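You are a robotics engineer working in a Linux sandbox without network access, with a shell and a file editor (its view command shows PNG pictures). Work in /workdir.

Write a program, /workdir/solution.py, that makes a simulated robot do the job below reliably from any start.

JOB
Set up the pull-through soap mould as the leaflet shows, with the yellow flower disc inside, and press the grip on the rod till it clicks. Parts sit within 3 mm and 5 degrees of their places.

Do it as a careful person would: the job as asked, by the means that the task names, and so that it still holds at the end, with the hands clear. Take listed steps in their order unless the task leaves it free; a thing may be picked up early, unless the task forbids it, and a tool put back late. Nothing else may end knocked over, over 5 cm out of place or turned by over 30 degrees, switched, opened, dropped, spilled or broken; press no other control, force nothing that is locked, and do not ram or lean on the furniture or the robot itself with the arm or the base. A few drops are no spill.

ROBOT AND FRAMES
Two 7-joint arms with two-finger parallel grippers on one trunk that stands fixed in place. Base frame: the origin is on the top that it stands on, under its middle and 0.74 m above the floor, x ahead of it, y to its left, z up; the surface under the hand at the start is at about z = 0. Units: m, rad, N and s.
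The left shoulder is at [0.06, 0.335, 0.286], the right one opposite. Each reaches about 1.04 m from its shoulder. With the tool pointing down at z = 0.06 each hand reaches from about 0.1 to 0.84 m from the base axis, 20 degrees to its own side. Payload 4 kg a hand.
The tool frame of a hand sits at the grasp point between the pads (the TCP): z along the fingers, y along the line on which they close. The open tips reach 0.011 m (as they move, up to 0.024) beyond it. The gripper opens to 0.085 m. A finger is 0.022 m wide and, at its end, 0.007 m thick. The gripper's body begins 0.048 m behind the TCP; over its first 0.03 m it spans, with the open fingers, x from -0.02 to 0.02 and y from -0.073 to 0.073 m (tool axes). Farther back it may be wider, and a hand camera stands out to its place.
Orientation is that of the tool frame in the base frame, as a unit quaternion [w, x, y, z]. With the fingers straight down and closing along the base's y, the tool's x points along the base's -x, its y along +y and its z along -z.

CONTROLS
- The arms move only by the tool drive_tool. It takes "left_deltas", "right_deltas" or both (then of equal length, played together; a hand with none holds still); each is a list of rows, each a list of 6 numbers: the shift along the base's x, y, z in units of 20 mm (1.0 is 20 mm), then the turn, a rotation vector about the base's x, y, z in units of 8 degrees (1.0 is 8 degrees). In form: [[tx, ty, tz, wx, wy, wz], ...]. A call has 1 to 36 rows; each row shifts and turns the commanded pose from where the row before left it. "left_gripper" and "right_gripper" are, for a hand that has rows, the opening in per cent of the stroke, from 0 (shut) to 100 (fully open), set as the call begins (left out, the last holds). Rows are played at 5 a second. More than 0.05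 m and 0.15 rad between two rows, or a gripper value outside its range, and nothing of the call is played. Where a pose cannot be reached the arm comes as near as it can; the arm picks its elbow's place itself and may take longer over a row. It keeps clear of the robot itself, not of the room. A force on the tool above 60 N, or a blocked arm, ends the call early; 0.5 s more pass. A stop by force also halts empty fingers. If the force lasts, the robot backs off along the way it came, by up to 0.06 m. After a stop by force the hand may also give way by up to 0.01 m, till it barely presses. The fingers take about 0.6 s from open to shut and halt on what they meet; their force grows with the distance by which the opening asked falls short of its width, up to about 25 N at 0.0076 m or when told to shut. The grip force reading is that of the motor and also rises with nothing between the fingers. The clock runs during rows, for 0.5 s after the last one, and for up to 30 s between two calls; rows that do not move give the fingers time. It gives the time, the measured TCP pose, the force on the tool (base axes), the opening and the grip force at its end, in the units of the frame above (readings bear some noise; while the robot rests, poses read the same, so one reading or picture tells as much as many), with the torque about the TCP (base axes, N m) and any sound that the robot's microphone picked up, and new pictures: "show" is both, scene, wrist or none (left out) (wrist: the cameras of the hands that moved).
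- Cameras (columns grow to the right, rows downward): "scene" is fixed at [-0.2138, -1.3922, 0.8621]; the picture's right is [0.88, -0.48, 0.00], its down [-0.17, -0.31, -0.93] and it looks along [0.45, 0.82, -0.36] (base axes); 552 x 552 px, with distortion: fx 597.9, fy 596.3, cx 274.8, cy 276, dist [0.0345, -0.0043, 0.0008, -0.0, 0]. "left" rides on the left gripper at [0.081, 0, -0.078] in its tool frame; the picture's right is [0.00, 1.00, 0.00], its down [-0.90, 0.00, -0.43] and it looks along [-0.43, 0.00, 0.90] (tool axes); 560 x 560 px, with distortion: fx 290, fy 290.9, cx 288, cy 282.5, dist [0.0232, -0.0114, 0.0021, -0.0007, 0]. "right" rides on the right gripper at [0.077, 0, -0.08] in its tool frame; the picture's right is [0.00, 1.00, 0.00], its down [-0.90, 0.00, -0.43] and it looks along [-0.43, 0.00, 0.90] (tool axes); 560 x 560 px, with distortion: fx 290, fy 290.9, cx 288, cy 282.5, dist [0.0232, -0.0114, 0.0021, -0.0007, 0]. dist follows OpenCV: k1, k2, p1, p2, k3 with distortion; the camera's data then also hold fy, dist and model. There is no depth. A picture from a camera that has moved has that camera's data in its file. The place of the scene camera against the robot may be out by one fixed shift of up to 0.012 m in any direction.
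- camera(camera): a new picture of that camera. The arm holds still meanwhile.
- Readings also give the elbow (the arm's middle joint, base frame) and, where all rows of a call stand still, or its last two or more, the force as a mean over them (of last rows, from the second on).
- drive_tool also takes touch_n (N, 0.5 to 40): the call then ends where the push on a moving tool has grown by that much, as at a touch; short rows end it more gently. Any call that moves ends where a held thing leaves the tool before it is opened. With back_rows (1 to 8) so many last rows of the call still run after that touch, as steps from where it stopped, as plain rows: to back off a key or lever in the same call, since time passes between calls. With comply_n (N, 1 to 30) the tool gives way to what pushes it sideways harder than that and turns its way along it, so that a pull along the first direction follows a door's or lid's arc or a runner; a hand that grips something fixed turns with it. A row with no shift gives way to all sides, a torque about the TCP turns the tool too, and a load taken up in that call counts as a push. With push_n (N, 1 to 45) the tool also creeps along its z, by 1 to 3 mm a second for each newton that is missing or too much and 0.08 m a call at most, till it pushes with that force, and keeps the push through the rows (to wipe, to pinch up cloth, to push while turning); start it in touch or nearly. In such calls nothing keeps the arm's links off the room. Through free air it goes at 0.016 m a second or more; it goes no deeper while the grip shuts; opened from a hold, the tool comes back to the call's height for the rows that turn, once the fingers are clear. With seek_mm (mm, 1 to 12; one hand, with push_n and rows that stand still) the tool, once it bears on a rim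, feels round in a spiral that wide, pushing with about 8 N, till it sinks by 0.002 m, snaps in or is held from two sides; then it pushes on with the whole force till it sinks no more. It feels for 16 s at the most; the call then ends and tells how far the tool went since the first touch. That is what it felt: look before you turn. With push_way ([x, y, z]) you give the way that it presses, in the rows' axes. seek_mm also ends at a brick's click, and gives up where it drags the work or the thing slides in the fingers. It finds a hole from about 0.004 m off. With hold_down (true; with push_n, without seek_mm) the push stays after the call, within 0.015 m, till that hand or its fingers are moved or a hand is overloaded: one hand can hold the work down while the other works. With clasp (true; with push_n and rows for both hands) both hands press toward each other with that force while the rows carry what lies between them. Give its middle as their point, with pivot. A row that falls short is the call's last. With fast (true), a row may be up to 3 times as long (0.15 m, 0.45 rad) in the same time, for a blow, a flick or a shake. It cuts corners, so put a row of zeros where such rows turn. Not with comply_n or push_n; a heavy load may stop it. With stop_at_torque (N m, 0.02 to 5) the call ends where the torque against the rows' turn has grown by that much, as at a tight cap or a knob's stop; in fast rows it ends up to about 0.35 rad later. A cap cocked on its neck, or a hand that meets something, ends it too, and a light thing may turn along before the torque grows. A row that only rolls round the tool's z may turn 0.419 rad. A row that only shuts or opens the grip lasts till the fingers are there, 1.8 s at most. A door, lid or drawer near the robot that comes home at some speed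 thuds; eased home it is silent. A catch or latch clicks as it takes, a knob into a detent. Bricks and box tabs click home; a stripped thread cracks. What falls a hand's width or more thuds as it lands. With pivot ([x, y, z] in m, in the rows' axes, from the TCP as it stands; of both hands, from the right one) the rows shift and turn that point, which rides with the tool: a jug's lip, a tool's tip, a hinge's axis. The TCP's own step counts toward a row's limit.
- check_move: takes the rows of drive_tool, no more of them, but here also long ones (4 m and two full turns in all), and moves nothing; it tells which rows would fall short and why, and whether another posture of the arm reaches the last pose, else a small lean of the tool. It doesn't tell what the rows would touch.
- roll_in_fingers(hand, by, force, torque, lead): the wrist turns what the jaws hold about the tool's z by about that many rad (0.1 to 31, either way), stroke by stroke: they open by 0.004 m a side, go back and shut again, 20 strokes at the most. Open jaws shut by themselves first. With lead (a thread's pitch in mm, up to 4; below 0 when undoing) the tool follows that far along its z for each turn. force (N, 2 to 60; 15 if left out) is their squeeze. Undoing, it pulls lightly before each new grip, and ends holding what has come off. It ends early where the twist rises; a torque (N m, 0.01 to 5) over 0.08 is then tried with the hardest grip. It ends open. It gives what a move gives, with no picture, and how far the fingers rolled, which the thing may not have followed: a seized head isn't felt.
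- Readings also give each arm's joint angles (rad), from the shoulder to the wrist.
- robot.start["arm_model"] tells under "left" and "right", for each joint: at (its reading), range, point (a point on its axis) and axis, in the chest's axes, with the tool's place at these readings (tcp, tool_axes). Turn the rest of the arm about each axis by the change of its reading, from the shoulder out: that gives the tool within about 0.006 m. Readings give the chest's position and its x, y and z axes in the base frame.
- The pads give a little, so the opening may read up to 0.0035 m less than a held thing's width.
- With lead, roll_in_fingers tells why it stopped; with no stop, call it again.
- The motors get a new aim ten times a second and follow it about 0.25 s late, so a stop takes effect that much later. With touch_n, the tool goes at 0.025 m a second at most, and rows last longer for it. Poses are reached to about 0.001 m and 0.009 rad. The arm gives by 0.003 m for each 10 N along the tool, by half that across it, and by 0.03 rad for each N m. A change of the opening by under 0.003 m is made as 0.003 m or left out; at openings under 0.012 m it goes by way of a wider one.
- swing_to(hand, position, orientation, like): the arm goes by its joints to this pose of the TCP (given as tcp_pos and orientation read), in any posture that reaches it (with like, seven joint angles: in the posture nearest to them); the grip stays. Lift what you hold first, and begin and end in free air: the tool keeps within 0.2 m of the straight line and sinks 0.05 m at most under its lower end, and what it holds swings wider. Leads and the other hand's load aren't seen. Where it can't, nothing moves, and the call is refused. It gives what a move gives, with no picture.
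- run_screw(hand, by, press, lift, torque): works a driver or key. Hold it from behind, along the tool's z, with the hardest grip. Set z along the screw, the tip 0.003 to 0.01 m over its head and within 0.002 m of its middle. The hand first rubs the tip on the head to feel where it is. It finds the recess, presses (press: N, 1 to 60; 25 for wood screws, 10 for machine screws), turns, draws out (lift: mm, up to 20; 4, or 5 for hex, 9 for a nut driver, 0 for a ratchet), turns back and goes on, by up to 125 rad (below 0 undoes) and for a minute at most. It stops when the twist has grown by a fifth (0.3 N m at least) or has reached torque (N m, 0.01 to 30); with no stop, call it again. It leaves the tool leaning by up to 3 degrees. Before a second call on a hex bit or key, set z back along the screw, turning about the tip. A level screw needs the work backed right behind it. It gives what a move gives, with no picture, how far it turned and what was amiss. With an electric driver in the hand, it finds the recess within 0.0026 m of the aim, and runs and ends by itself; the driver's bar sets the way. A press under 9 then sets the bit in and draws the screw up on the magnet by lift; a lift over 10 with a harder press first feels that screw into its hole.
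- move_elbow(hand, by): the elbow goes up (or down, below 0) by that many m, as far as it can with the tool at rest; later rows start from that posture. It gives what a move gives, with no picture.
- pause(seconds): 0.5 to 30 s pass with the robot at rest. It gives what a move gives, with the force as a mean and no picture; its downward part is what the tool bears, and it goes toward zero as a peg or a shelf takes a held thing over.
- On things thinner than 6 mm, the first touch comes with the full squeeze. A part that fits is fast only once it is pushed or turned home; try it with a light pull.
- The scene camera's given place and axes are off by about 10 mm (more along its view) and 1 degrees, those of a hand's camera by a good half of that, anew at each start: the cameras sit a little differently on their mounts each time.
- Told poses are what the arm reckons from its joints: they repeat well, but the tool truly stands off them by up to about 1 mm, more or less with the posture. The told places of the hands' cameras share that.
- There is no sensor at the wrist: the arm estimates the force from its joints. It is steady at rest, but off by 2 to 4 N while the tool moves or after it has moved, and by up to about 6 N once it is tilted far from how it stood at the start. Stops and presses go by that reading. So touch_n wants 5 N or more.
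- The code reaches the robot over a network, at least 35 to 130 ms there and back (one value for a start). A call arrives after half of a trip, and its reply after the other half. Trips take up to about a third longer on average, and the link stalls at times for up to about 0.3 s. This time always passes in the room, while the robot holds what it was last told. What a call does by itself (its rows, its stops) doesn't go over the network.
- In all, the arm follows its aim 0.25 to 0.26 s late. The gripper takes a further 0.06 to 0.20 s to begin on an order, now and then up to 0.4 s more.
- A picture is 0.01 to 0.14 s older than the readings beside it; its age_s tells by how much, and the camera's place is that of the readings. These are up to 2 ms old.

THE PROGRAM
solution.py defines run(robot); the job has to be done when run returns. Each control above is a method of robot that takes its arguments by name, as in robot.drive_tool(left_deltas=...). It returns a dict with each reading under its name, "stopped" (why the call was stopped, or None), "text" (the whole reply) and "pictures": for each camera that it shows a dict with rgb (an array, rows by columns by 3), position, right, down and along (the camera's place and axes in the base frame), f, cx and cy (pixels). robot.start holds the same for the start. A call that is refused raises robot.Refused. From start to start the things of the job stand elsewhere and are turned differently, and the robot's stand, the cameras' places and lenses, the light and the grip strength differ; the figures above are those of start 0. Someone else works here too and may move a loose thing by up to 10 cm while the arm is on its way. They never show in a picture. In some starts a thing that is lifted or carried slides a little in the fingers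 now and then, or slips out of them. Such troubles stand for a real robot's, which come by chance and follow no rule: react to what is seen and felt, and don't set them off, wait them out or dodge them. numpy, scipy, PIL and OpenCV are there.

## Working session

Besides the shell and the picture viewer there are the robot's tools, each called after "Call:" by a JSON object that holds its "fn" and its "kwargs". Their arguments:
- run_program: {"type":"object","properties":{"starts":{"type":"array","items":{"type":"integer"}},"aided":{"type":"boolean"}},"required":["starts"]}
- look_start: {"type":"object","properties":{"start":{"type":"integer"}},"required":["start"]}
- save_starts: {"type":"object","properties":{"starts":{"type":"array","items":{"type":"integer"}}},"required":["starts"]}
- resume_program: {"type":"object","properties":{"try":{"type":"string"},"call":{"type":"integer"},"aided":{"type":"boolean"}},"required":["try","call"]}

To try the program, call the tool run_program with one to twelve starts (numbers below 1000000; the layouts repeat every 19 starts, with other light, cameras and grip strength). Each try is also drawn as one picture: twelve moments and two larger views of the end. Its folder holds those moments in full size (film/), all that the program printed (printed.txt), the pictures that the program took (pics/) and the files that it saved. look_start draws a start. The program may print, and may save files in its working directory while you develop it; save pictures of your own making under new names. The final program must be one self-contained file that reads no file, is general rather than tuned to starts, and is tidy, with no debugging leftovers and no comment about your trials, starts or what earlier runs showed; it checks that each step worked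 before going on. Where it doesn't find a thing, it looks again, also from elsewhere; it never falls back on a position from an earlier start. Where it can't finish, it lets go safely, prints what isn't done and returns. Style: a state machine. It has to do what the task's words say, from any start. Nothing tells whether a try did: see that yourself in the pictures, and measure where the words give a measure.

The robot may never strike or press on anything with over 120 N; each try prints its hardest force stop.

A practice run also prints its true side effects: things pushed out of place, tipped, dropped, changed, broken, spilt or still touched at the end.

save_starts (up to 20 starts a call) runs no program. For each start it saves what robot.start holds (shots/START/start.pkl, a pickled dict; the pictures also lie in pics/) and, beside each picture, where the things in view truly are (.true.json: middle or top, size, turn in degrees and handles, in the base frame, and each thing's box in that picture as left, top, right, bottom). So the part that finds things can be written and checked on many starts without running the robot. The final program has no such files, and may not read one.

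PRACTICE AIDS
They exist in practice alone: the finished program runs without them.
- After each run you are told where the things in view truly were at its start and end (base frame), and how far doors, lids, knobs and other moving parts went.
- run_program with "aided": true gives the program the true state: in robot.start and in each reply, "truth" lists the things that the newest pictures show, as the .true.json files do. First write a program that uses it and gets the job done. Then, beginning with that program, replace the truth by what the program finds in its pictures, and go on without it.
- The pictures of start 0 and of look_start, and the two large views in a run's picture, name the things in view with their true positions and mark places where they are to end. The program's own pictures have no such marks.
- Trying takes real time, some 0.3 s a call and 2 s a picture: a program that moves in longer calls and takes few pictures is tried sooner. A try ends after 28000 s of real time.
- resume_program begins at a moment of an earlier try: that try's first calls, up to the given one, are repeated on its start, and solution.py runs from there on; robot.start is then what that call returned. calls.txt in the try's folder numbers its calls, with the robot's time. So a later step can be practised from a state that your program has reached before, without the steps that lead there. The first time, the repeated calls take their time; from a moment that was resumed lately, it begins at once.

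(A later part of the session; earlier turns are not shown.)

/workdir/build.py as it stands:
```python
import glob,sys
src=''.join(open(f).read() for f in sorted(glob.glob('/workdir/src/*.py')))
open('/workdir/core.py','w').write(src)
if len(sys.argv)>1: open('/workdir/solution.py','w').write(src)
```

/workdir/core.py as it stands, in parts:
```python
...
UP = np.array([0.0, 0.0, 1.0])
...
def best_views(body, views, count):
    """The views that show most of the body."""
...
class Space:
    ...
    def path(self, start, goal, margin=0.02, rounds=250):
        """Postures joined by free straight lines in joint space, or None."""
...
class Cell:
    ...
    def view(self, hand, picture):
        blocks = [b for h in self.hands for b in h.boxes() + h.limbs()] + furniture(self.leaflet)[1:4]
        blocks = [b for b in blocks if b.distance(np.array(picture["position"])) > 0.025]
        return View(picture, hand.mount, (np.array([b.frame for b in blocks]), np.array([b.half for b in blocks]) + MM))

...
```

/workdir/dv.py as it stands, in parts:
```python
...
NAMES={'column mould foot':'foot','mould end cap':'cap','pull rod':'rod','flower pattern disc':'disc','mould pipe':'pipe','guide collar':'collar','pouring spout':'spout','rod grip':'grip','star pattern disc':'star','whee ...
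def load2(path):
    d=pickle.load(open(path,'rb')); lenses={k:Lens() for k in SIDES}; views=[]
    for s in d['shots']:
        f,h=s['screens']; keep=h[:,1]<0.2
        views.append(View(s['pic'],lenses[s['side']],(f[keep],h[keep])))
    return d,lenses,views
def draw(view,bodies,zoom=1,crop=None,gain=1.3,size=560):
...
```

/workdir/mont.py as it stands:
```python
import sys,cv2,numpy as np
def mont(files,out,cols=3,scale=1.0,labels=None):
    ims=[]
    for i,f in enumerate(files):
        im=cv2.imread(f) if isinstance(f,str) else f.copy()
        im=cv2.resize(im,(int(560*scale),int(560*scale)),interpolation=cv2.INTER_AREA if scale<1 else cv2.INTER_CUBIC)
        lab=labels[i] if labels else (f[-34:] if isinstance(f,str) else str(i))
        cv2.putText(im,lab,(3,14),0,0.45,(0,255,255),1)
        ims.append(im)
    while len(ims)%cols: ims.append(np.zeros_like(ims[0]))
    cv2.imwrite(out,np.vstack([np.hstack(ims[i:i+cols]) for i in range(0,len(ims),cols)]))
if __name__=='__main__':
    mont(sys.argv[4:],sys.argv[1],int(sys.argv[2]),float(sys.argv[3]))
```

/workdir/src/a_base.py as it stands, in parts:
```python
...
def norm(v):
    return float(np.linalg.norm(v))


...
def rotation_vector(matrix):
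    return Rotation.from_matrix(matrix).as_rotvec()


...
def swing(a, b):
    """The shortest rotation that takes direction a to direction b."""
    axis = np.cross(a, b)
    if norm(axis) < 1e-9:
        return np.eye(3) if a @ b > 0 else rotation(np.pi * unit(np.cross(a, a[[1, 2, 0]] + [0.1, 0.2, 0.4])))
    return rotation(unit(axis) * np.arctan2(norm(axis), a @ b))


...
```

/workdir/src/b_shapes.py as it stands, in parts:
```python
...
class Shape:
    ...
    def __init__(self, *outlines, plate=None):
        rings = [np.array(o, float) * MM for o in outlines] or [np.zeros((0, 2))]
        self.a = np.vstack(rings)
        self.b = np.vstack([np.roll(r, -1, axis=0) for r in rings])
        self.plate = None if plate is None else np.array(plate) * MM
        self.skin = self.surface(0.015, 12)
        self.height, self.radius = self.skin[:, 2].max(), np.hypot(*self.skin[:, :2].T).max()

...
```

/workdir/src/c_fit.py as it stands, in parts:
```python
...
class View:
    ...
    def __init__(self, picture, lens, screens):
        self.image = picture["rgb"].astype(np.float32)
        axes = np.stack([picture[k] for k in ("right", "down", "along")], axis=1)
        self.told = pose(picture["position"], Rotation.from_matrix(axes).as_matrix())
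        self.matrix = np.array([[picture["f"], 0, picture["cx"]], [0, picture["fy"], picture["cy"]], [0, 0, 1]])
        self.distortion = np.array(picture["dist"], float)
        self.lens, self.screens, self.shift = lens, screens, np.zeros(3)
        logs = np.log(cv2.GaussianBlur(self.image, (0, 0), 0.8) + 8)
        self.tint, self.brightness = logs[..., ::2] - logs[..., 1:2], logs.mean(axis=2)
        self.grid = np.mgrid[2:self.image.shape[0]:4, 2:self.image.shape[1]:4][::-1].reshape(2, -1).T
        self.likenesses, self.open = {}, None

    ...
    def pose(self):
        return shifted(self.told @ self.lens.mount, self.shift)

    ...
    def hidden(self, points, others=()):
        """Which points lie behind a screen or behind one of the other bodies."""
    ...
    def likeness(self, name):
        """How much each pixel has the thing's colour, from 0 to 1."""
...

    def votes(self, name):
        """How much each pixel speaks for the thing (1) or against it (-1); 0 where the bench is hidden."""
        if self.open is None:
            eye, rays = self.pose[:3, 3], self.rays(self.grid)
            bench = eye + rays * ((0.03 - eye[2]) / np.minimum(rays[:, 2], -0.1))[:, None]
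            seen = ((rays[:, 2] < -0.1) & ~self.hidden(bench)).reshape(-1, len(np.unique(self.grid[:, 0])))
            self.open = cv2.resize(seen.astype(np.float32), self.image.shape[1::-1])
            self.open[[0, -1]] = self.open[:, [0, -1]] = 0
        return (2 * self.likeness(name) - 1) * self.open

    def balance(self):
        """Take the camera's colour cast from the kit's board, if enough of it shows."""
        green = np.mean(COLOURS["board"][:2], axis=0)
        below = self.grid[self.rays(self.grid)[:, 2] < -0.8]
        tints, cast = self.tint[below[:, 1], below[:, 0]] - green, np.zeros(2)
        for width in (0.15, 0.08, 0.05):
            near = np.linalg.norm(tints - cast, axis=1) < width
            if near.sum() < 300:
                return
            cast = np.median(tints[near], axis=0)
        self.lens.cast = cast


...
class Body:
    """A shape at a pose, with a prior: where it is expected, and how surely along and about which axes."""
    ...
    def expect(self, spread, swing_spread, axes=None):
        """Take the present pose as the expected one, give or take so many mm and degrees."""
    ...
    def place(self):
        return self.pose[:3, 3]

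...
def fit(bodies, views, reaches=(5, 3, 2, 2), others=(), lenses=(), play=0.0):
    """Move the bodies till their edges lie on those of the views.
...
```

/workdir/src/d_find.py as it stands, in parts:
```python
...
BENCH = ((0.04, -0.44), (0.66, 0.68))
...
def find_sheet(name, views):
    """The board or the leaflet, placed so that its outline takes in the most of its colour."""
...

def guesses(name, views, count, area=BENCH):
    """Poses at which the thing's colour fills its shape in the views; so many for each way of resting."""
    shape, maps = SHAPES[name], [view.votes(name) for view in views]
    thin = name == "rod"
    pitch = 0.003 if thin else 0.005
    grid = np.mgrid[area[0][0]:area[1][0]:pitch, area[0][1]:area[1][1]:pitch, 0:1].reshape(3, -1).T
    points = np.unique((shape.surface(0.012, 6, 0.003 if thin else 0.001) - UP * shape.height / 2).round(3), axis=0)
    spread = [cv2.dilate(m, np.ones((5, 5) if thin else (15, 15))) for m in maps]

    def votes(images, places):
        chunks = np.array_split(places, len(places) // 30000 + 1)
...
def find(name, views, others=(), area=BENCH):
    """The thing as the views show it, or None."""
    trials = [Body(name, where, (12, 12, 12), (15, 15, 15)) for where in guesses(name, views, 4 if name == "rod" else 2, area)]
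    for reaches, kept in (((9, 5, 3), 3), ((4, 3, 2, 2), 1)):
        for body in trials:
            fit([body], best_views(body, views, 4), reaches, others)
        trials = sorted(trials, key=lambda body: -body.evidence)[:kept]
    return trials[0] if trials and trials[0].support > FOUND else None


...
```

```bash
cd /workdir; python3 - <<'E'
p='src/c_fit.py'; s=open(p).read()
a=s.index('    def votes(self, name):'); b=s.index('    def balance')
s=s[:a]+'''    def votes(self, name, others=()):
        """How much each pixel speaks for the thing (1) or against it (-1); 0 where the bench is hidden."""
        eye, rays = self.pose[:3, 3], self.rays(self.grid)
        bench = eye + rays * ((0.012 - eye[2]) / np.minimum(rays[:, 2], -0.1))[:, None]
        seen = (rays[:, 2] < -0.1) & ~self.hidden(bench, others)
        seen = cv2.resize(seen.reshape(-1, len(np.unique(self.grid[:, 0]))).astype(np.float32), self.image.shape[1::-1])
        seen[[0, -1]] = seen[:, [0, -1]] = 0
        return (2 * self.likeness(name) - 1) * seen

'''+s[b:]
s=s.replace("self.likenesses, self.open = {}, None","self.likenesses = {}")
open(p,'w').write(s)
p='src/d_find.py'; s=open(p).read()
s=s.replace("def guesses(name, views, count, area=BENCH):","def guesses(name, views, count, others=(), area=BENCH):")
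s=s.replace("[view.votes(name) for view in views]","[view.votes(name, others) for view in views]")
s=s.replace('4 if name == "rod" else 2, area)','4 if name == "rod" else 2, others, area)')
open(p,'w').write(s)
p='src/b_shapes.py'; s=open(p).read()
s=s.replace('''        self.height, self.radius = self.skin[:, 2].max(), np.hypot(*self.skin[:, :2].T).max()''','''        self.height, self.radius = self.skin[:, 2].max(), np.hypot(*self.skin[:, :2].T).max()''')
open(p,'w').write(s)
E
python3 build.py
cat > t9.py <<'E'
from dv import *
import glob,sys,time
def one(path):
    t0=time.time(); d,lenses,views=load2(path); out=[path[9:16]]
    T={NAMES[t['name']]:t for t in d['truth']}
    for v in views[:2]: v.balance()
    B={}
    for n in('board','leaflet'):
        b=find_sheet(n,views[:2]); fit([b],views[:2],(12,6,3),play=0.008); B[n]=b
        for v in views: v.shift=np.zeros(3)
    sv=views[2:]; L=list(lenses.values())
    for n in('foot','cap','star','wheel'):
        g=guesses(n,sv,1,[B['leaflet']])
        if g: B[n]=Body(n,g[0],(15,15,3),(3,3,10))
    fit(list(B.values()),views,(15,12,8,5,3),lenses=L)
    t1=time.time()
    for n in('foot','cap','spout','disc','star','wheel','pipe','collar','grip','ring','rod'):
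        b=find(n,sv,[x for m,x in B.items() if m not in(n,'board')])
        if b: B[n]=b.expect((30,30,30),(30,30,30))
        else: B.pop(n,None); out.append('MISSING '+n)
    t2=time.time()
    fit(list(B.values()),views,(4,3,2,2),lenses=L)
    E=[]
    for n,b in B.items():
        if n in T and n not in('board','leaflet'):
            e=(b.middle-T[n]['centre'])*1000; dt=min(abs(b.tilt-T[n]['tilt']),abs(180-b.tilt-T[n]['tilt']) if n=='pipe' else 999); E.append(e)
            out.append('%s %.1f/%.1f/%.2f'%(n[:2],norm(e),dt,b.support)+(' <<<<' if norm(e)>2 or dt>2.5 else ''))
    out.append('bias %s t %.0f %.0f %.0f'%(np.median(E,axis=0).round(1),t1-t0,t2-t1,time.time()-t2))
    return ' '.join(out),dict(path=path,lenses=lenses,poses={n:b.pose for n,b in B.items()})
if __name__=='__main__':
    from multiprocessing import Pool
    files=sorted(glob.glob('runs/01[34]_*/data.pkl'),key=lambda f:int(f.split('start')[1].split('/')[0]))
    if len(sys.argv)>1: files=[files[int(i)] for i in sys.argv[1:]]
    R=[]
    for o,r in Pool(2).imap(one,files): print(o,flush=True); R.append(r)
    if len(sys.argv)==1: pickle.dump(R,open('refs.pkl','wb'))
E
export OMP_NUM_THREADS=1 OPENBLAS_NUM_THREADS=1; time python3 t9.py
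```

```text
start38 MISSING ring fo 1.2/0.0/0.66 ca 0.7/0.1/0.60 st 0.7/0.7/0.47 wh 1.3/0.6/0.53 sp 1.4/0.2/0.55 di 1.2/0.1/0.43 pi 0.9/0.1/0.56 co 1.7/0.4/0.47 gr 0.4/0.5/0.53 ro 0.8/0.2/0.44 bias [-0.4  0.5  0.1] t 4 8 1
start39 MISSING ring fo 0.8/0.7/0.71 ca 1.8/0.1/0.65 st 1.3/0.5/0.51 wh 1.1/0.6/0.55 sp 1.5/0.4/0.61 di 1.1/0.5/0.46 pi 1.4/0.3/0.65 co 1.0/0.3/0.58 gr 1.2/0.4/0.54 ro 1.9/0.1/0.40 bias [ 0.3 -0.   1. ] t 4 8 1
start40 fo 0.6/0.6/0.67 ca 1.8/0.4/0.65 st 0.7/0.2/0.51 wh 1.7/0.0/0.54 sp 1.3/0.6/0.56 di 1.5/0.7/0.43 pi 2.5/0.3/0.65 <<<< co 1.6/0.3/0.55 gr 1.6/0.4/0.53 ro 1.9/0.3/0.46 bias [0.2 0.4 0.6] t 4 8 1
start41 MISSING pipe MISSING ring fo 1.3/0.2/0.68 ca 1.1/0.1/0.67 st 0.6/0.3/0.54 wh 1.0/0.2/0.57 sp 1.4/0.1/0.61 di 1.4/0.3/0.46 co 1.4/0.4/0.63 gr 1.3/0.3/0.58 ro 1.2/0.1/0.46 bias [-0.9 -0.5  0.2] t 4 8 1
start42 MISSING spout fo 0.7/0.4/0.68 ca 1.5/0.2/0.73 st 1.1/0.2/0.55 wh 0.8/0.3/0.57 di 0.9/0.7/0.45 pi 0.8/0.1/0.62 co 0.2/0.6/0.65 gr 0.8/0.3/0.59 ro 1.2/0.3/0.48 bias [-0.4  0.2  0.7] t 4 9 1
start43 MISSING ring fo 0.1/0.3/0.69 ca 0.8/0.3/0.69 st 0.4/0.4/0.56 wh 0.7/0.3/0.59 sp 1.1/0.1/0.65 di 0.9/0.3/0.50 pi 0.7/0.0/0.69 co 0.6/0.3/0.59 gr 0.5/0.1/0.58 ro 1.3/0.2/0.47 bias [0.1 0.1 0.2] t 4 8 1
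start44 MISSING ring fo 0.3/0.3/0.68 ca 1.0/0.1/0.69 st 0.5/0.2/0.56 wh 1.1/0.3/0.60 sp 0.9/0.1/0.67 di 0.8/0.3/0.48 pi 0.8/0.1/0.69 co 0.6/0.3/0.58 gr 0.6/0.2/0.55 ro 0.9/0.3/0.44 bias [-0.3  0.   0.4] t 4 7 1
start45 MISSING ring fo 1.3/0.5/0.71 ca 0.8/0.3/0.68 st 1.2/0.2/0.56 wh 1.8/0.2/0.59 sp 1.6/0.4/0.61 di 1.9/0.5/0.44 pi 4.7/0.3/0.44 <<<< co 1.7/0.4/0.56 gr 0.7/0.4/0.57 ro 0.5/0.2/0.45 bias [ 0.3  0.9 -0.5] t 4 7 1
start46 MISSING pipe MISSING ring fo 0.8/0.3/0.66 ca 0.8/0.6/0.65 st 0.9/0.5/0.51 wh 1.9/0.3/0.57 sp 0.7/0.5/0.62 di 1.0/0.2/0.46 co 0.6/0.4/0.65 gr 0.6/0.4/0.53 ro 0.9/0.3/0.41 bias [ 0.3 -0.2 -0.1] t 4 7 1
start47 fo 0.8/0.3/0.72 ca 1.6/0.4/0.66 st 1.2/0.5/0.53 wh 0.9/0.4/0.56 sp 0.4/0.4/0.67 di 1.0/0.3/0.46 pi 1.0/0.1/0.68 co 0.7/0.2/0.56 gr 0.6/0.3/0.59 ro 1.8/0.1/0.48 bias [-0.2 -0.5  0.8] t 4 7 1
start48 fo 1.0/0.2/0.71 ca 1.9/0.3/0.69 st 1.1/0.3/0.54 wh 1.0/0.4/0.59 sp 0.8/0.3/0.61 di 1.8/0.1/0.50 pi 1.5/0.0/0.69 co 1.3/0.3/0.60 gr 0.7/0.5/0.57 ro 1.3/0.1/0.42 bias [0.5 0.5 0.9] t 3 7 1
start49 MISSING ring MISSING rod fo 3.1/0.2/0.56 <<<< ca 3.3/0.3/0.56 <<<< st 3.8/0.8/0.47 <<<< wh 2.7/0.6/0.50 <<<< sp 1.7/0.7/0.54 di 2.2/0.8/0.41 <<<< pi 2.8/0.2/0.52 <<<< co 3.3/0.9/0.50 <<<< gr 3.1/0.5/0.48 <<<< bias [-0.7  0.7  2.7] t 4 7 1
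start50 fo 0.5/0.1/0.67 ca 0.7/0.3/0.64 st 0.1/0.5/0.50 wh 0.5/0.5/0.53 sp 0.5/0.5/0.68 di 0.2/0.4/0.42 pi 0.2/0.1/0.55 co 0.6/0.3/0.61 gr 0.6/178.9/0.33 <<<< ro 0.2/0.2/0.44 bias [-0.1  0.  -0.1] t 4 7 1
start51 MISSING pipe fo 1.0/0.8/0.67 ca 1.4/0.1/0.69 st 0.4/0.1/0.53 wh 0.6/0.2/0.56 sp 1.0/0.3/0.61 di 0.5/0.4/0.46 co 0.4/0.3/0.65 gr 0.4/0.2/0.56 ro 1.8/0.2/0.41 bias [ 0.4 -0.4 -0.2] t 4 7 1
start52 MISSING grip MISSING ring fo 3.6/0.2/0.56 <<<< ca 4.3/0.7/0.54 <<<< st 4.5/0.3/0.43 <<<< wh 2.7/0.3/0.51 <<<< sp 2.4/0.5/0.51 <<<< di 3.0/5.6/0.35 <<<< pi 3.4/0.4/0.50 <<<< co 2.6/1.5/0.41 <<<< ro 3.7/0.6/0.38 <<<< bias [ 0.4 -1.1  2.8] t 4 7 1
start53 MISSING pipe MISSING ring fo 1.9/0.4/0.65 ca 1.8/0.2/0.68 st 1.9/0.6/0.52 wh 2.8/0.4/0.56 <<<< sp 2.3/0.5/0.64 <<<< di 2.8/1.4/0.45 <<<< co 2.1/0.2/0.62 <<<< gr 1.6/0.2/0.53 ro 1.0/0.4/0.44 bias [ 0.2  1.  -1.4] t 4 7 1
start54 MISSING ring fo 1.2/0.2/0.68 ca 2.2/0.4/0.59 <<<< st 1.9/0.5/0.48 wh 2.8/0.9/0.52 <<<< sp 0.9/0.7/0.55 di 1.7/0.2/0.42 pi 2.6/0.2/0.60 <<<< co 0.8/0.6/0.52 gr 2.1/178.1/0.32 <<<< ro 1.8/0.1/0.38 bias [0.4 0.5 1.7] t 4 7 1
start55 fo 0.7/0.4/0.68 ca 1.8/0.1/0.67 st 1.3/0.6/0.53 wh 1.5/0.4/0.57 sp 1.3/1.0/0.60 di 1.5/0.0/0.49 pi 1.5/0.0/0.64 co 0.4/0.4/0.58 gr 1.3/0.2/0.58 ro 1.7/0.3/0.49 bias [0.  0.5 1.1] t 4 8 1
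start56 fo 1.4/0.3/0.69 ca 1.4/0.1/0.68 st 1.1/0.4/0.55 wh 1.1/0.3/0.58 sp 1.5/0.2/0.69 di 1.4/0.2/0.45 pi 1.0/0.1/0.61 co 1.9/0.4/0.60 gr 6.6/177.5/0.32 <<<< ro 0.8/0.4/0.43 bias [-0.5  0.8  0.5] t 4 7 1
real	2m2.180s
user	3m45.920s
sys	0m7.242s
```

```bash
cd /workdir; cat > t13.py <<'E'
from dv import *
import glob,sys,time,copy
refs=pickle.load(open('refs.pkl','rb'))
def one(i):
    r=refs[i]; d,lenses,views=load2(r['path']); out=[r['path'][9:16]]
    T={NAMES[t['name']]:t for t in d['truth']}
    for mode in ('all','nosheet','prior'):
        for k in lenses: lenses[k].mount=r['lenses'][k].mount.copy(); lenses[k].cast=r['lenses'][k].cast
        B={n:Body(n,p) for n,p in r['poses'].items()}
        for n in('board','leaflet'): B[n].expect((30,30,.1),(.01,.01,5))
        bs=[b for n,b in B.items() if mode=='all' or n not in('board','leaflet')]
        if mode=='prior':
            for b in bs:
                if b.tilt<1.5 and abs(b.place[2]-0.009)<0.005 and b.name!='foot':
                    p=b.pose.copy(); b.pose=pose([*b.place[:2],0.009],swing(b.axis,UP)@b.pose[:3,:3]); b.expect((30,30,.1),(.1,.1,30)); b.pose=p
        fit(bs,views,(5,5,4,4,3,3,2,2),lenses=list(lenses.values()),others=[B['leaflet']])
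        E=np.array([(b.middle-T[n]['centre'])*1000 for n,b in B.items() if n in T and n not in('board','leaflet')])
        out.append('%s med %.1f max %.1f bias %s sup %.2f|'%(mode,np.median(np.linalg.norm(E,axis=1)),np.linalg.norm(E,axis=1).max(),np.median(E,axis=0).round(1),np.mean([b.support for b in bs if b.name not in('board','leaflet')])))
    return ' '.join(out)
if __name__=='__main__':
    from multiprocessing import Pool
    for o in Pool(2).imap(one,range(19)): print(o,flush=True)
E
export OMP_NUM_THREADS=1 OPENBLAS_NUM_THREADS=1; time python3 t13.py
```

```text
start38 all med 1.1 max 1.7 bias [-0.4  0.5  0.1] sup 0.53| nosheet med 1.0 max 1.6 bias [-0.5  0.4 -0.1] sup 0.53| prior med 1.0 max 1.5 bias [-0.5  0.4 -0.5] sup 0.52|
start39 all med 1.1 max 1.7 bias [ 0.2 -0.   0.9] sup 0.57| nosheet med 0.8 max 1.4 bias [0.2 0.  0.7] sup 0.57| prior med 0.6 max 1.2 bias [ 0.2  0.1 -0.5] sup 0.57|
start40 all med 1.6 max 2.4 bias [0.2 0.4 0.6] sup 0.56| nosheet med 1.4 max 2.3 bias [0.3 0.3 0.4] sup 0.57| prior med 1.4 max 2.0 bias [ 0.4  0.3 -0.5] sup 0.56|
start41 all med 1.2 max 1.4 bias [-0.9 -0.5  0.3] sup 0.58| nosheet med 1.5 max 1.8 bias [-0.9 -0.6  0.8] sup 0.58| prior med 1.3 max 1.6 bias [-1.  -0.6 -0.5] sup 0.58|
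start42 all med 0.7 max 1.2 bias [-0.4  0.2  0.4] sup 0.60| nosheet med 0.6 max 0.7 bias [-0.4  0.2 -0.1] sup 0.61| prior med 0.7 max 0.9 bias [-0.4  0.2 -0.5] sup 0.61|
start43 all med 0.6 max 1.3 bias [0.1 0.1 0. ] sup 0.60| nosheet med 0.7 max 1.4 bias [ 0.2  0.1 -0.4] sup 0.61| prior med 0.7 max 1.2 bias [ 0.2  0.1 -0.5] sup 0.61|
start44 all med 0.8 max 1.1 bias [-0.3  0.   0.3] sup 0.60| nosheet med 0.7 max 1.0 bias [-0.3 -0.   0.1] sup 0.60| prior med 0.7 max 1.1 bias [-0.3 -0.1 -0.5] sup 0.60|
start45 all med 1.4 max 1.9 bias [ 0.3  0.9 -0.6] sup 0.59| nosheet med 1.4 max 1.9 bias [ 0.2  0.9 -0.9] sup 0.59| prior med 1.2 max 1.7 bias [ 0.2  0.9 -0.5] sup 0.59|
start46 all med 0.9 max 2.0 bias [ 0.4 -0.2 -0.2] sup 0.56| nosheet med 1.1 max 2.1 bias [ 0.4 -0.2 -0.5] sup 0.57| prior med 0.8 max 1.9 bias [ 0.4 -0.3 -0.5] sup 0.57|
start47 all med 1.0 max 1.8 bias [-0.2 -0.5  0.8] sup 0.59| nosheet med 0.8 max 1.7 bias [-0.2 -0.5  0.6] sup 0.60| prior med 0.8 max 1.2 bias [-0.2 -0.4 -0.5] sup 0.59|
start48 all med 0.9 max 1.6 bias [0.5 0.5 0.5] sup 0.60| nosheet med 0.9 max 1.6 bias [0.5 0.4 0.7] sup 0.60| prior med 0.7 max 1.5 bias [ 0.5  0.5 -0.5] sup 0.60|
start49 all med 2.9 max 3.5 bias [-0.7  0.7  2.5] sup 0.51| nosheet med 0.8 max 2.9 bias [-0.6  0.3 -0.2] sup 0.54| prior med 0.9 max 2.6 bias [-0.7  0.4 -0.5] sup 0.53|
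start50 all med 0.5 max 0.6 bias [-0.1  0.  -0.1] sup 0.55| nosheet med 0.3 max 0.7 bias [-0.   0.  -0.1] sup 0.55| prior med 0.5 max 0.7 bias [ 0.   0.  -0.5] sup 0.55|
start51 all med 0.6 max 1.6 bias [ 0.4 -0.4 -0.3] sup 0.57| nosheet med 0.5 max 1.9 bias [ 0.5 -0.4  0. ] sup 0.58| prior med 0.8 max 1.4 bias [ 0.5 -0.3 -0.5] sup 0.57|
start52 all med 3.3 max 4.3 bias [ 0.3 -1.   2.4] sup 0.47| nosheet med 1.8 max 2.5 bias [ 0.4 -1.4  0.9] sup 0.49| prior med 1.5 max 2.5 bias [ 0.4 -1.5 -0. ] sup 0.48|
start53 all med 2.0 max 2.9 bias [ 0.2  1.  -1.5] sup 0.57| nosheet med 2.1 max 2.8 bias [ 0.2  0.8 -1.8] sup 0.56| prior med 1.3 max 2.4 bias [ 0.2  0.9 -0.5] sup 0.56|
start54 all med 1.0 max 1.9 bias [0.4 0.5 0.8] sup 0.51| nosheet med 1.0 max 1.7 bias [0.4 0.6 0.4] sup 0.52| prior med 0.9 max 1.4 bias [ 0.4  0.6 -0.5] sup 0.51|
start55 all med 1.3 max 1.7 bias [-0.   0.4  1. ] sup 0.59| nosheet med 1.0 max 1.2 bias [-0.1  0.4  0.6] sup 0.60| prior med 0.8 max 1.8 bias [-0.   0.4 -0.5] sup 0.59|
start56 all med 1.4 max 7.4 bias [-0.5  0.8  0.5] sup 0.56| nosheet med 1.2 max 7.2 bias [-0.5  0.8  0.2] sup 0.57| prior med 1.2 max 6.7 bias [-0.5  0.8 -0.5] sup 0.56|
real	1m12.049s
user	2m10.769s
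sys	0m0.887s
```

```bash
cd /workdir; cat > t14.py <<'E'
from dv import *
import glob,sys,time,copy
refs=pickle.load(open('refs.pkl','rb'))
np.set_printoptions(suppress=True,linewidth=200)
for i in map(int,sys.argv[1:]):
    r=refs[i]; d,lenses,views=load2(r['path']); print(r['path'])
    T={NAMES[t['name']]:t for t in d['truth']}
    for k in lenses: lenses[k].mount=r['lenses'][k].mount.copy(); lenses[k].cast=r['lenses'][k].cast
    B={n:Body(n,p) for n,p in r['poses'].items()}
    bs=[b for n,b in B.items() if n not in('board','leaflet')]
    fit(bs,views,(6,5,5,4,4,3,3,2,2),lenses=list(lenses.values()),others=[B['leaflet']],play=0.0007)
    for k in lenses: print(k,(lenses[k].mount[:3,3]*1000).round(1),np.degrees(rotation_vector(lenses[k].mount[:3,:3])).round(2))
    print(np.array([v.shift*1000 for v in views]).round(1).T)
    for n,b in B.items():
        if n in T and b in bs: print(n,((b.middle-T[n]['centre'])*1000).round(1),round(b.support,2),end='; ')
    print()
    mont([draw(v,bs,3,B['cap'].middle) for v in views[2:]],'v/a.png',4,0.7)
E
export OMP_NUM_THREADS=1 OPENBLAS_NUM_THREADS=1; time python3 t14.py 5 11 14
```

```text
runs/013_start43/data.pkl
left [-2.6  1.1  3.4] [ 0.34  0.   -0.2 ]
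right [0.1 0.9 0.2] [-0.19 -0.2  -0.16]
[[ 0.7 -0.  -0.4  0.3  0.4  0.  -0.9  0.3 -0.2 -0.3]
 [ 0.5 -0.7  1.   0.5  1.1  0.3 -0.9 -0.7 -1.1  0. ]
 [ 0.5  0.4  0.1 -0.2 -0.5 -0.1 -0.2  0.1 -0.2 -0.1]]
foot [-0.1 -0.   0.8] 0.75; cap [ 0.7 -0.7  1.4] 0.72; star [-0.1  0.7  0.8] 0.58; wheel [-0.1  1.6  1.5] 0.6; spout [ 0.9 -1.4  0.6] 0.67; disc [0.6 1.9 1.7] 0.51; pipe [0.3 1.6 2.1] 0.7; collar [-0.4 -0.8  0.3] 0.62; grip [1.  0.4 0.7] 0.62; rod [ 1.5 -0.7  1.4] 0.47; 
runs/014_start49/data.pkl
left [-1.1  1.4  1.5] [-0.02 -0.09 -0.09]
right [-0.2  4.4 10.5] [-0.38 -0.24  0.06]
[[ 0.3  0.5 -0.6  0.4  0.8 -0.4 -0.   0.4  0.8 -2.1]
 [ 1.  -2.3  1.4  1.1  1.7  0.1 -1.  -0.7 -0.8 -0.5]
 [ 0.4 -0.4  0.2 -0.2 -0.1 -0.3  0.3  1.   0.2 -1.1]]
foot [-1.   0.8  2.9] 0.74; cap [0.1 1.4 4.4] 0.61; star [-0.6  1.7  3.4] 0.52; wheel [0.2 2.1 4.2] 0.55; spout [-1.8 -0.4  2.3] 0.66; disc [1.5 1.3 4. ] 0.46; pipe [0.5 1.9 4.2] 0.66; collar [-1.9  0.5  2.5] 0.63; grip [-0.4  1.3  2.7] 0.58; 
runs/014_start52/data.pkl
left [-0.5  3.1 -4.8] [-0.24  0.06  0.62]
right [5.9 1.1 3.7] [-0.28  0.22  0.03]
[[ 0.8  0.3 -0.3 -0.1  0.6 -1.7 -0.5  0.5  0.8 -0.3]
 [ 1.6 -1.4  1.9  0.4  1.4  1.2 -1.4 -1.4 -1.9 -0.4]
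 [ 0.2 -0.  -0.   0.1  0.2 -0.4  0.   0.5 -0.2 -0.4]]
foot [ 0.7 -0.9  3.2] 0.76; cap [ 0.6 -0.5  3.8] 0.68; star [ 0.5 -0.7  3.2] 0.53; wheel [0.3 0.1 2.7] 0.61; spout [ 0.6 -2.1  3.2] 0.58; disc [-0.3  0.3  2.8] 0.46; pipe [ 0.6 -0.2  3.5] 0.65; collar [-0.3 -1.5  3.1] 0.48; rod [ 0.8 -1.4  4.7] 0.41; 
real	0m10.045s
user	0m9.383s
sys	0m0.187s
```

View /workdir/v/a.png

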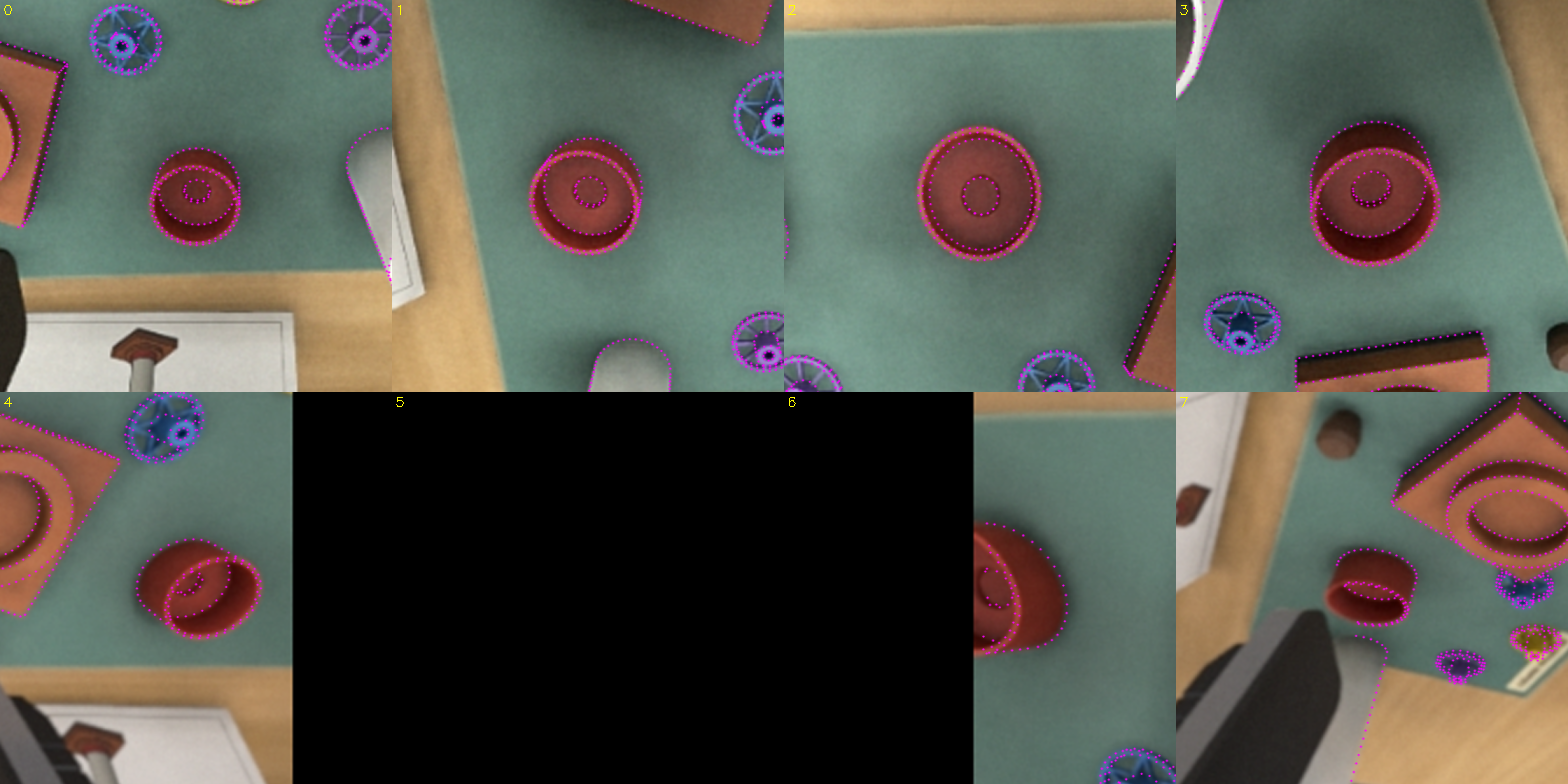

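```bash
cd /workdir; cat > t15.py <<'E'
from dv import *
import glob,sys,time,copy
refs=pickle.load(open('refs.pkl','rb'))
np.set_printoptions(suppress=True,linewidth=200)
ims=[]
for a in sys.argv[1:]:
    i,n=a.split(':'); i=int(i)
    r=refs[i]; d,lenses,views=load2(r['path']); print(r['path'],n)
    T={NAMES[t['name']]:t for t in d['truth']}
    for k in lenses: lenses[k].mount=r['lenses'][k].mount.copy(); lenses[k].cast=r['lenses'][k].cast
    B={m:Body(m,p) for m,p in r['poses'].items()}
    others=[x for m,x in B.items() if m not in(n,'board')]
    sv=views[2:]
    tr=[Body(n,w,(12,12,12),(15,15,15)) for w in guesses(n,sv,2,others)]
    for b in tr:
        e0=((b.middle-T[n]['centre'])*1000).round(0); t0=b.tilt
        fit([b],best_views(b,sv,4),(9,5,3),others); s=b.support; fit([b],best_views(b,sv,4),(4,3,2,2),others)
        print('  ',e0,round(t0),'->',((b.middle-T[n]['centre'])*1000).round(0),round(b.tilt),'%.2f %.2f %d ev %.0f'%(s,b.support,b.seen,b.evidence))
    b=min(tr,key=lambda b:norm(b.middle-T[n]['centre'])) if tr else Body(n,pose(T[n]['centre']))
    vs=best_views(Body(n,pose(T[n]['centre'])),sv,2)
    for v in vs:
        ims.append(draw(v,[b],3,np.array(T[n]['centre'])))
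        w=copy.copy(v); w.image=np.repeat((v.votes(n,others)*100+100)[...,None],3,2); ims.append(draw(w,[],3,np.array(T[n]['centre']),gain=1))
mont(ims,'v/a.png',4,0.6)
E
export OMP_NUM_THREADS=1 OPENBLAS_NUM_THREADS=1; time python3 t15.py 3:pipe 13:pipe 4:spout 12:grip
```

```text
runs/013_start41/data.pkl pipe
   [-25. -32.  42.] 0 -> [-18. -26.  40.] 12 0.31 0.30 147 ev 7
   [-40. 268.  42.] 0 -> [-37. 272.  51.] 2 0.27 0.25 52 ev -0
   [ -15. -212.    7.] 90 -> [  -2. -219.   -3.] 86 0.18 0.31 277 ev 17
   [ -15. -212.    7.] 90 -> [  -2. -214.   -4.] 100 0.20 0.25 310 ev 1
runs/014_start51/data.pkl pipe
   [ 1. -7. 16.] 0 -> [ 0. -0.  6.] 1 0.29 0.33 765 ev 62
   [11. 18. -2.] 0 -> [ 4. 11. -6.] 4 0.14 0.12 609 ev -77
   [  1.  18. -19.] 90 -> [ -1.  17. -13.] 90 0.14 0.12 564 ev -74
   [  1.  18. -19.] 90 -> [ -1.  17. -13.] 89 0.14 0.12 566 ev -73
runs/014_start42/data.pkl spout
   [-7. -2. 12.] 0 -> [-16.  -2.  -4.] 3 0.22 0.18 473 ev -33
   [-7.  8. 31.] 0 -> [-5.  6. 24.] 6 0.13 0.10 537 ev -80
   [-12.  -2.   9.] 63 -> [-11.  -3.   5.] 59 0.18 0.15 413 ev -40
   [-7. -2.  9.] 63 -> [-11.  -6.  -4.] 66 0.26 0.21 592 ev -26
   [-7.  3. 13.] 180 -> [-2.  4. 21.] 173 0.16 0.14 506 ev -57
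   [-27.   3.  13.] 180 -> [-19.  -0.  20.] 177 0.22 0.18 465 ev -31
runs/014_start50/data.pkl grip
   [-95. 103.  16.] 0 -> [-92.  99.  19.] 3 0.11 0.09 211 ev -34
   [-150.   43.   -2.] 0 -> [-150.   43.   -3.] 0 0.17 0.09 33 ev -5
   [-110.   68.   14.] 82 -> [-109.   69.   14.] 81 0.10 0.09 158 ev -26
   [-150.   43.   -4.] 82 -> [-151.   44.   -4.] 82 0.09 0.09 9 ev -1
   [ 0. -2. -2.] 180 -> [-0. -0. -0.] 179 0.43 0.39 254 ev 34
   [-95. 103.  16.] 180 -> [-95.  97.  18.] 180 0.08 0.07 232 ev -42
real	0m5.508s
user	0m5.254s
sys	0m0.196s
```

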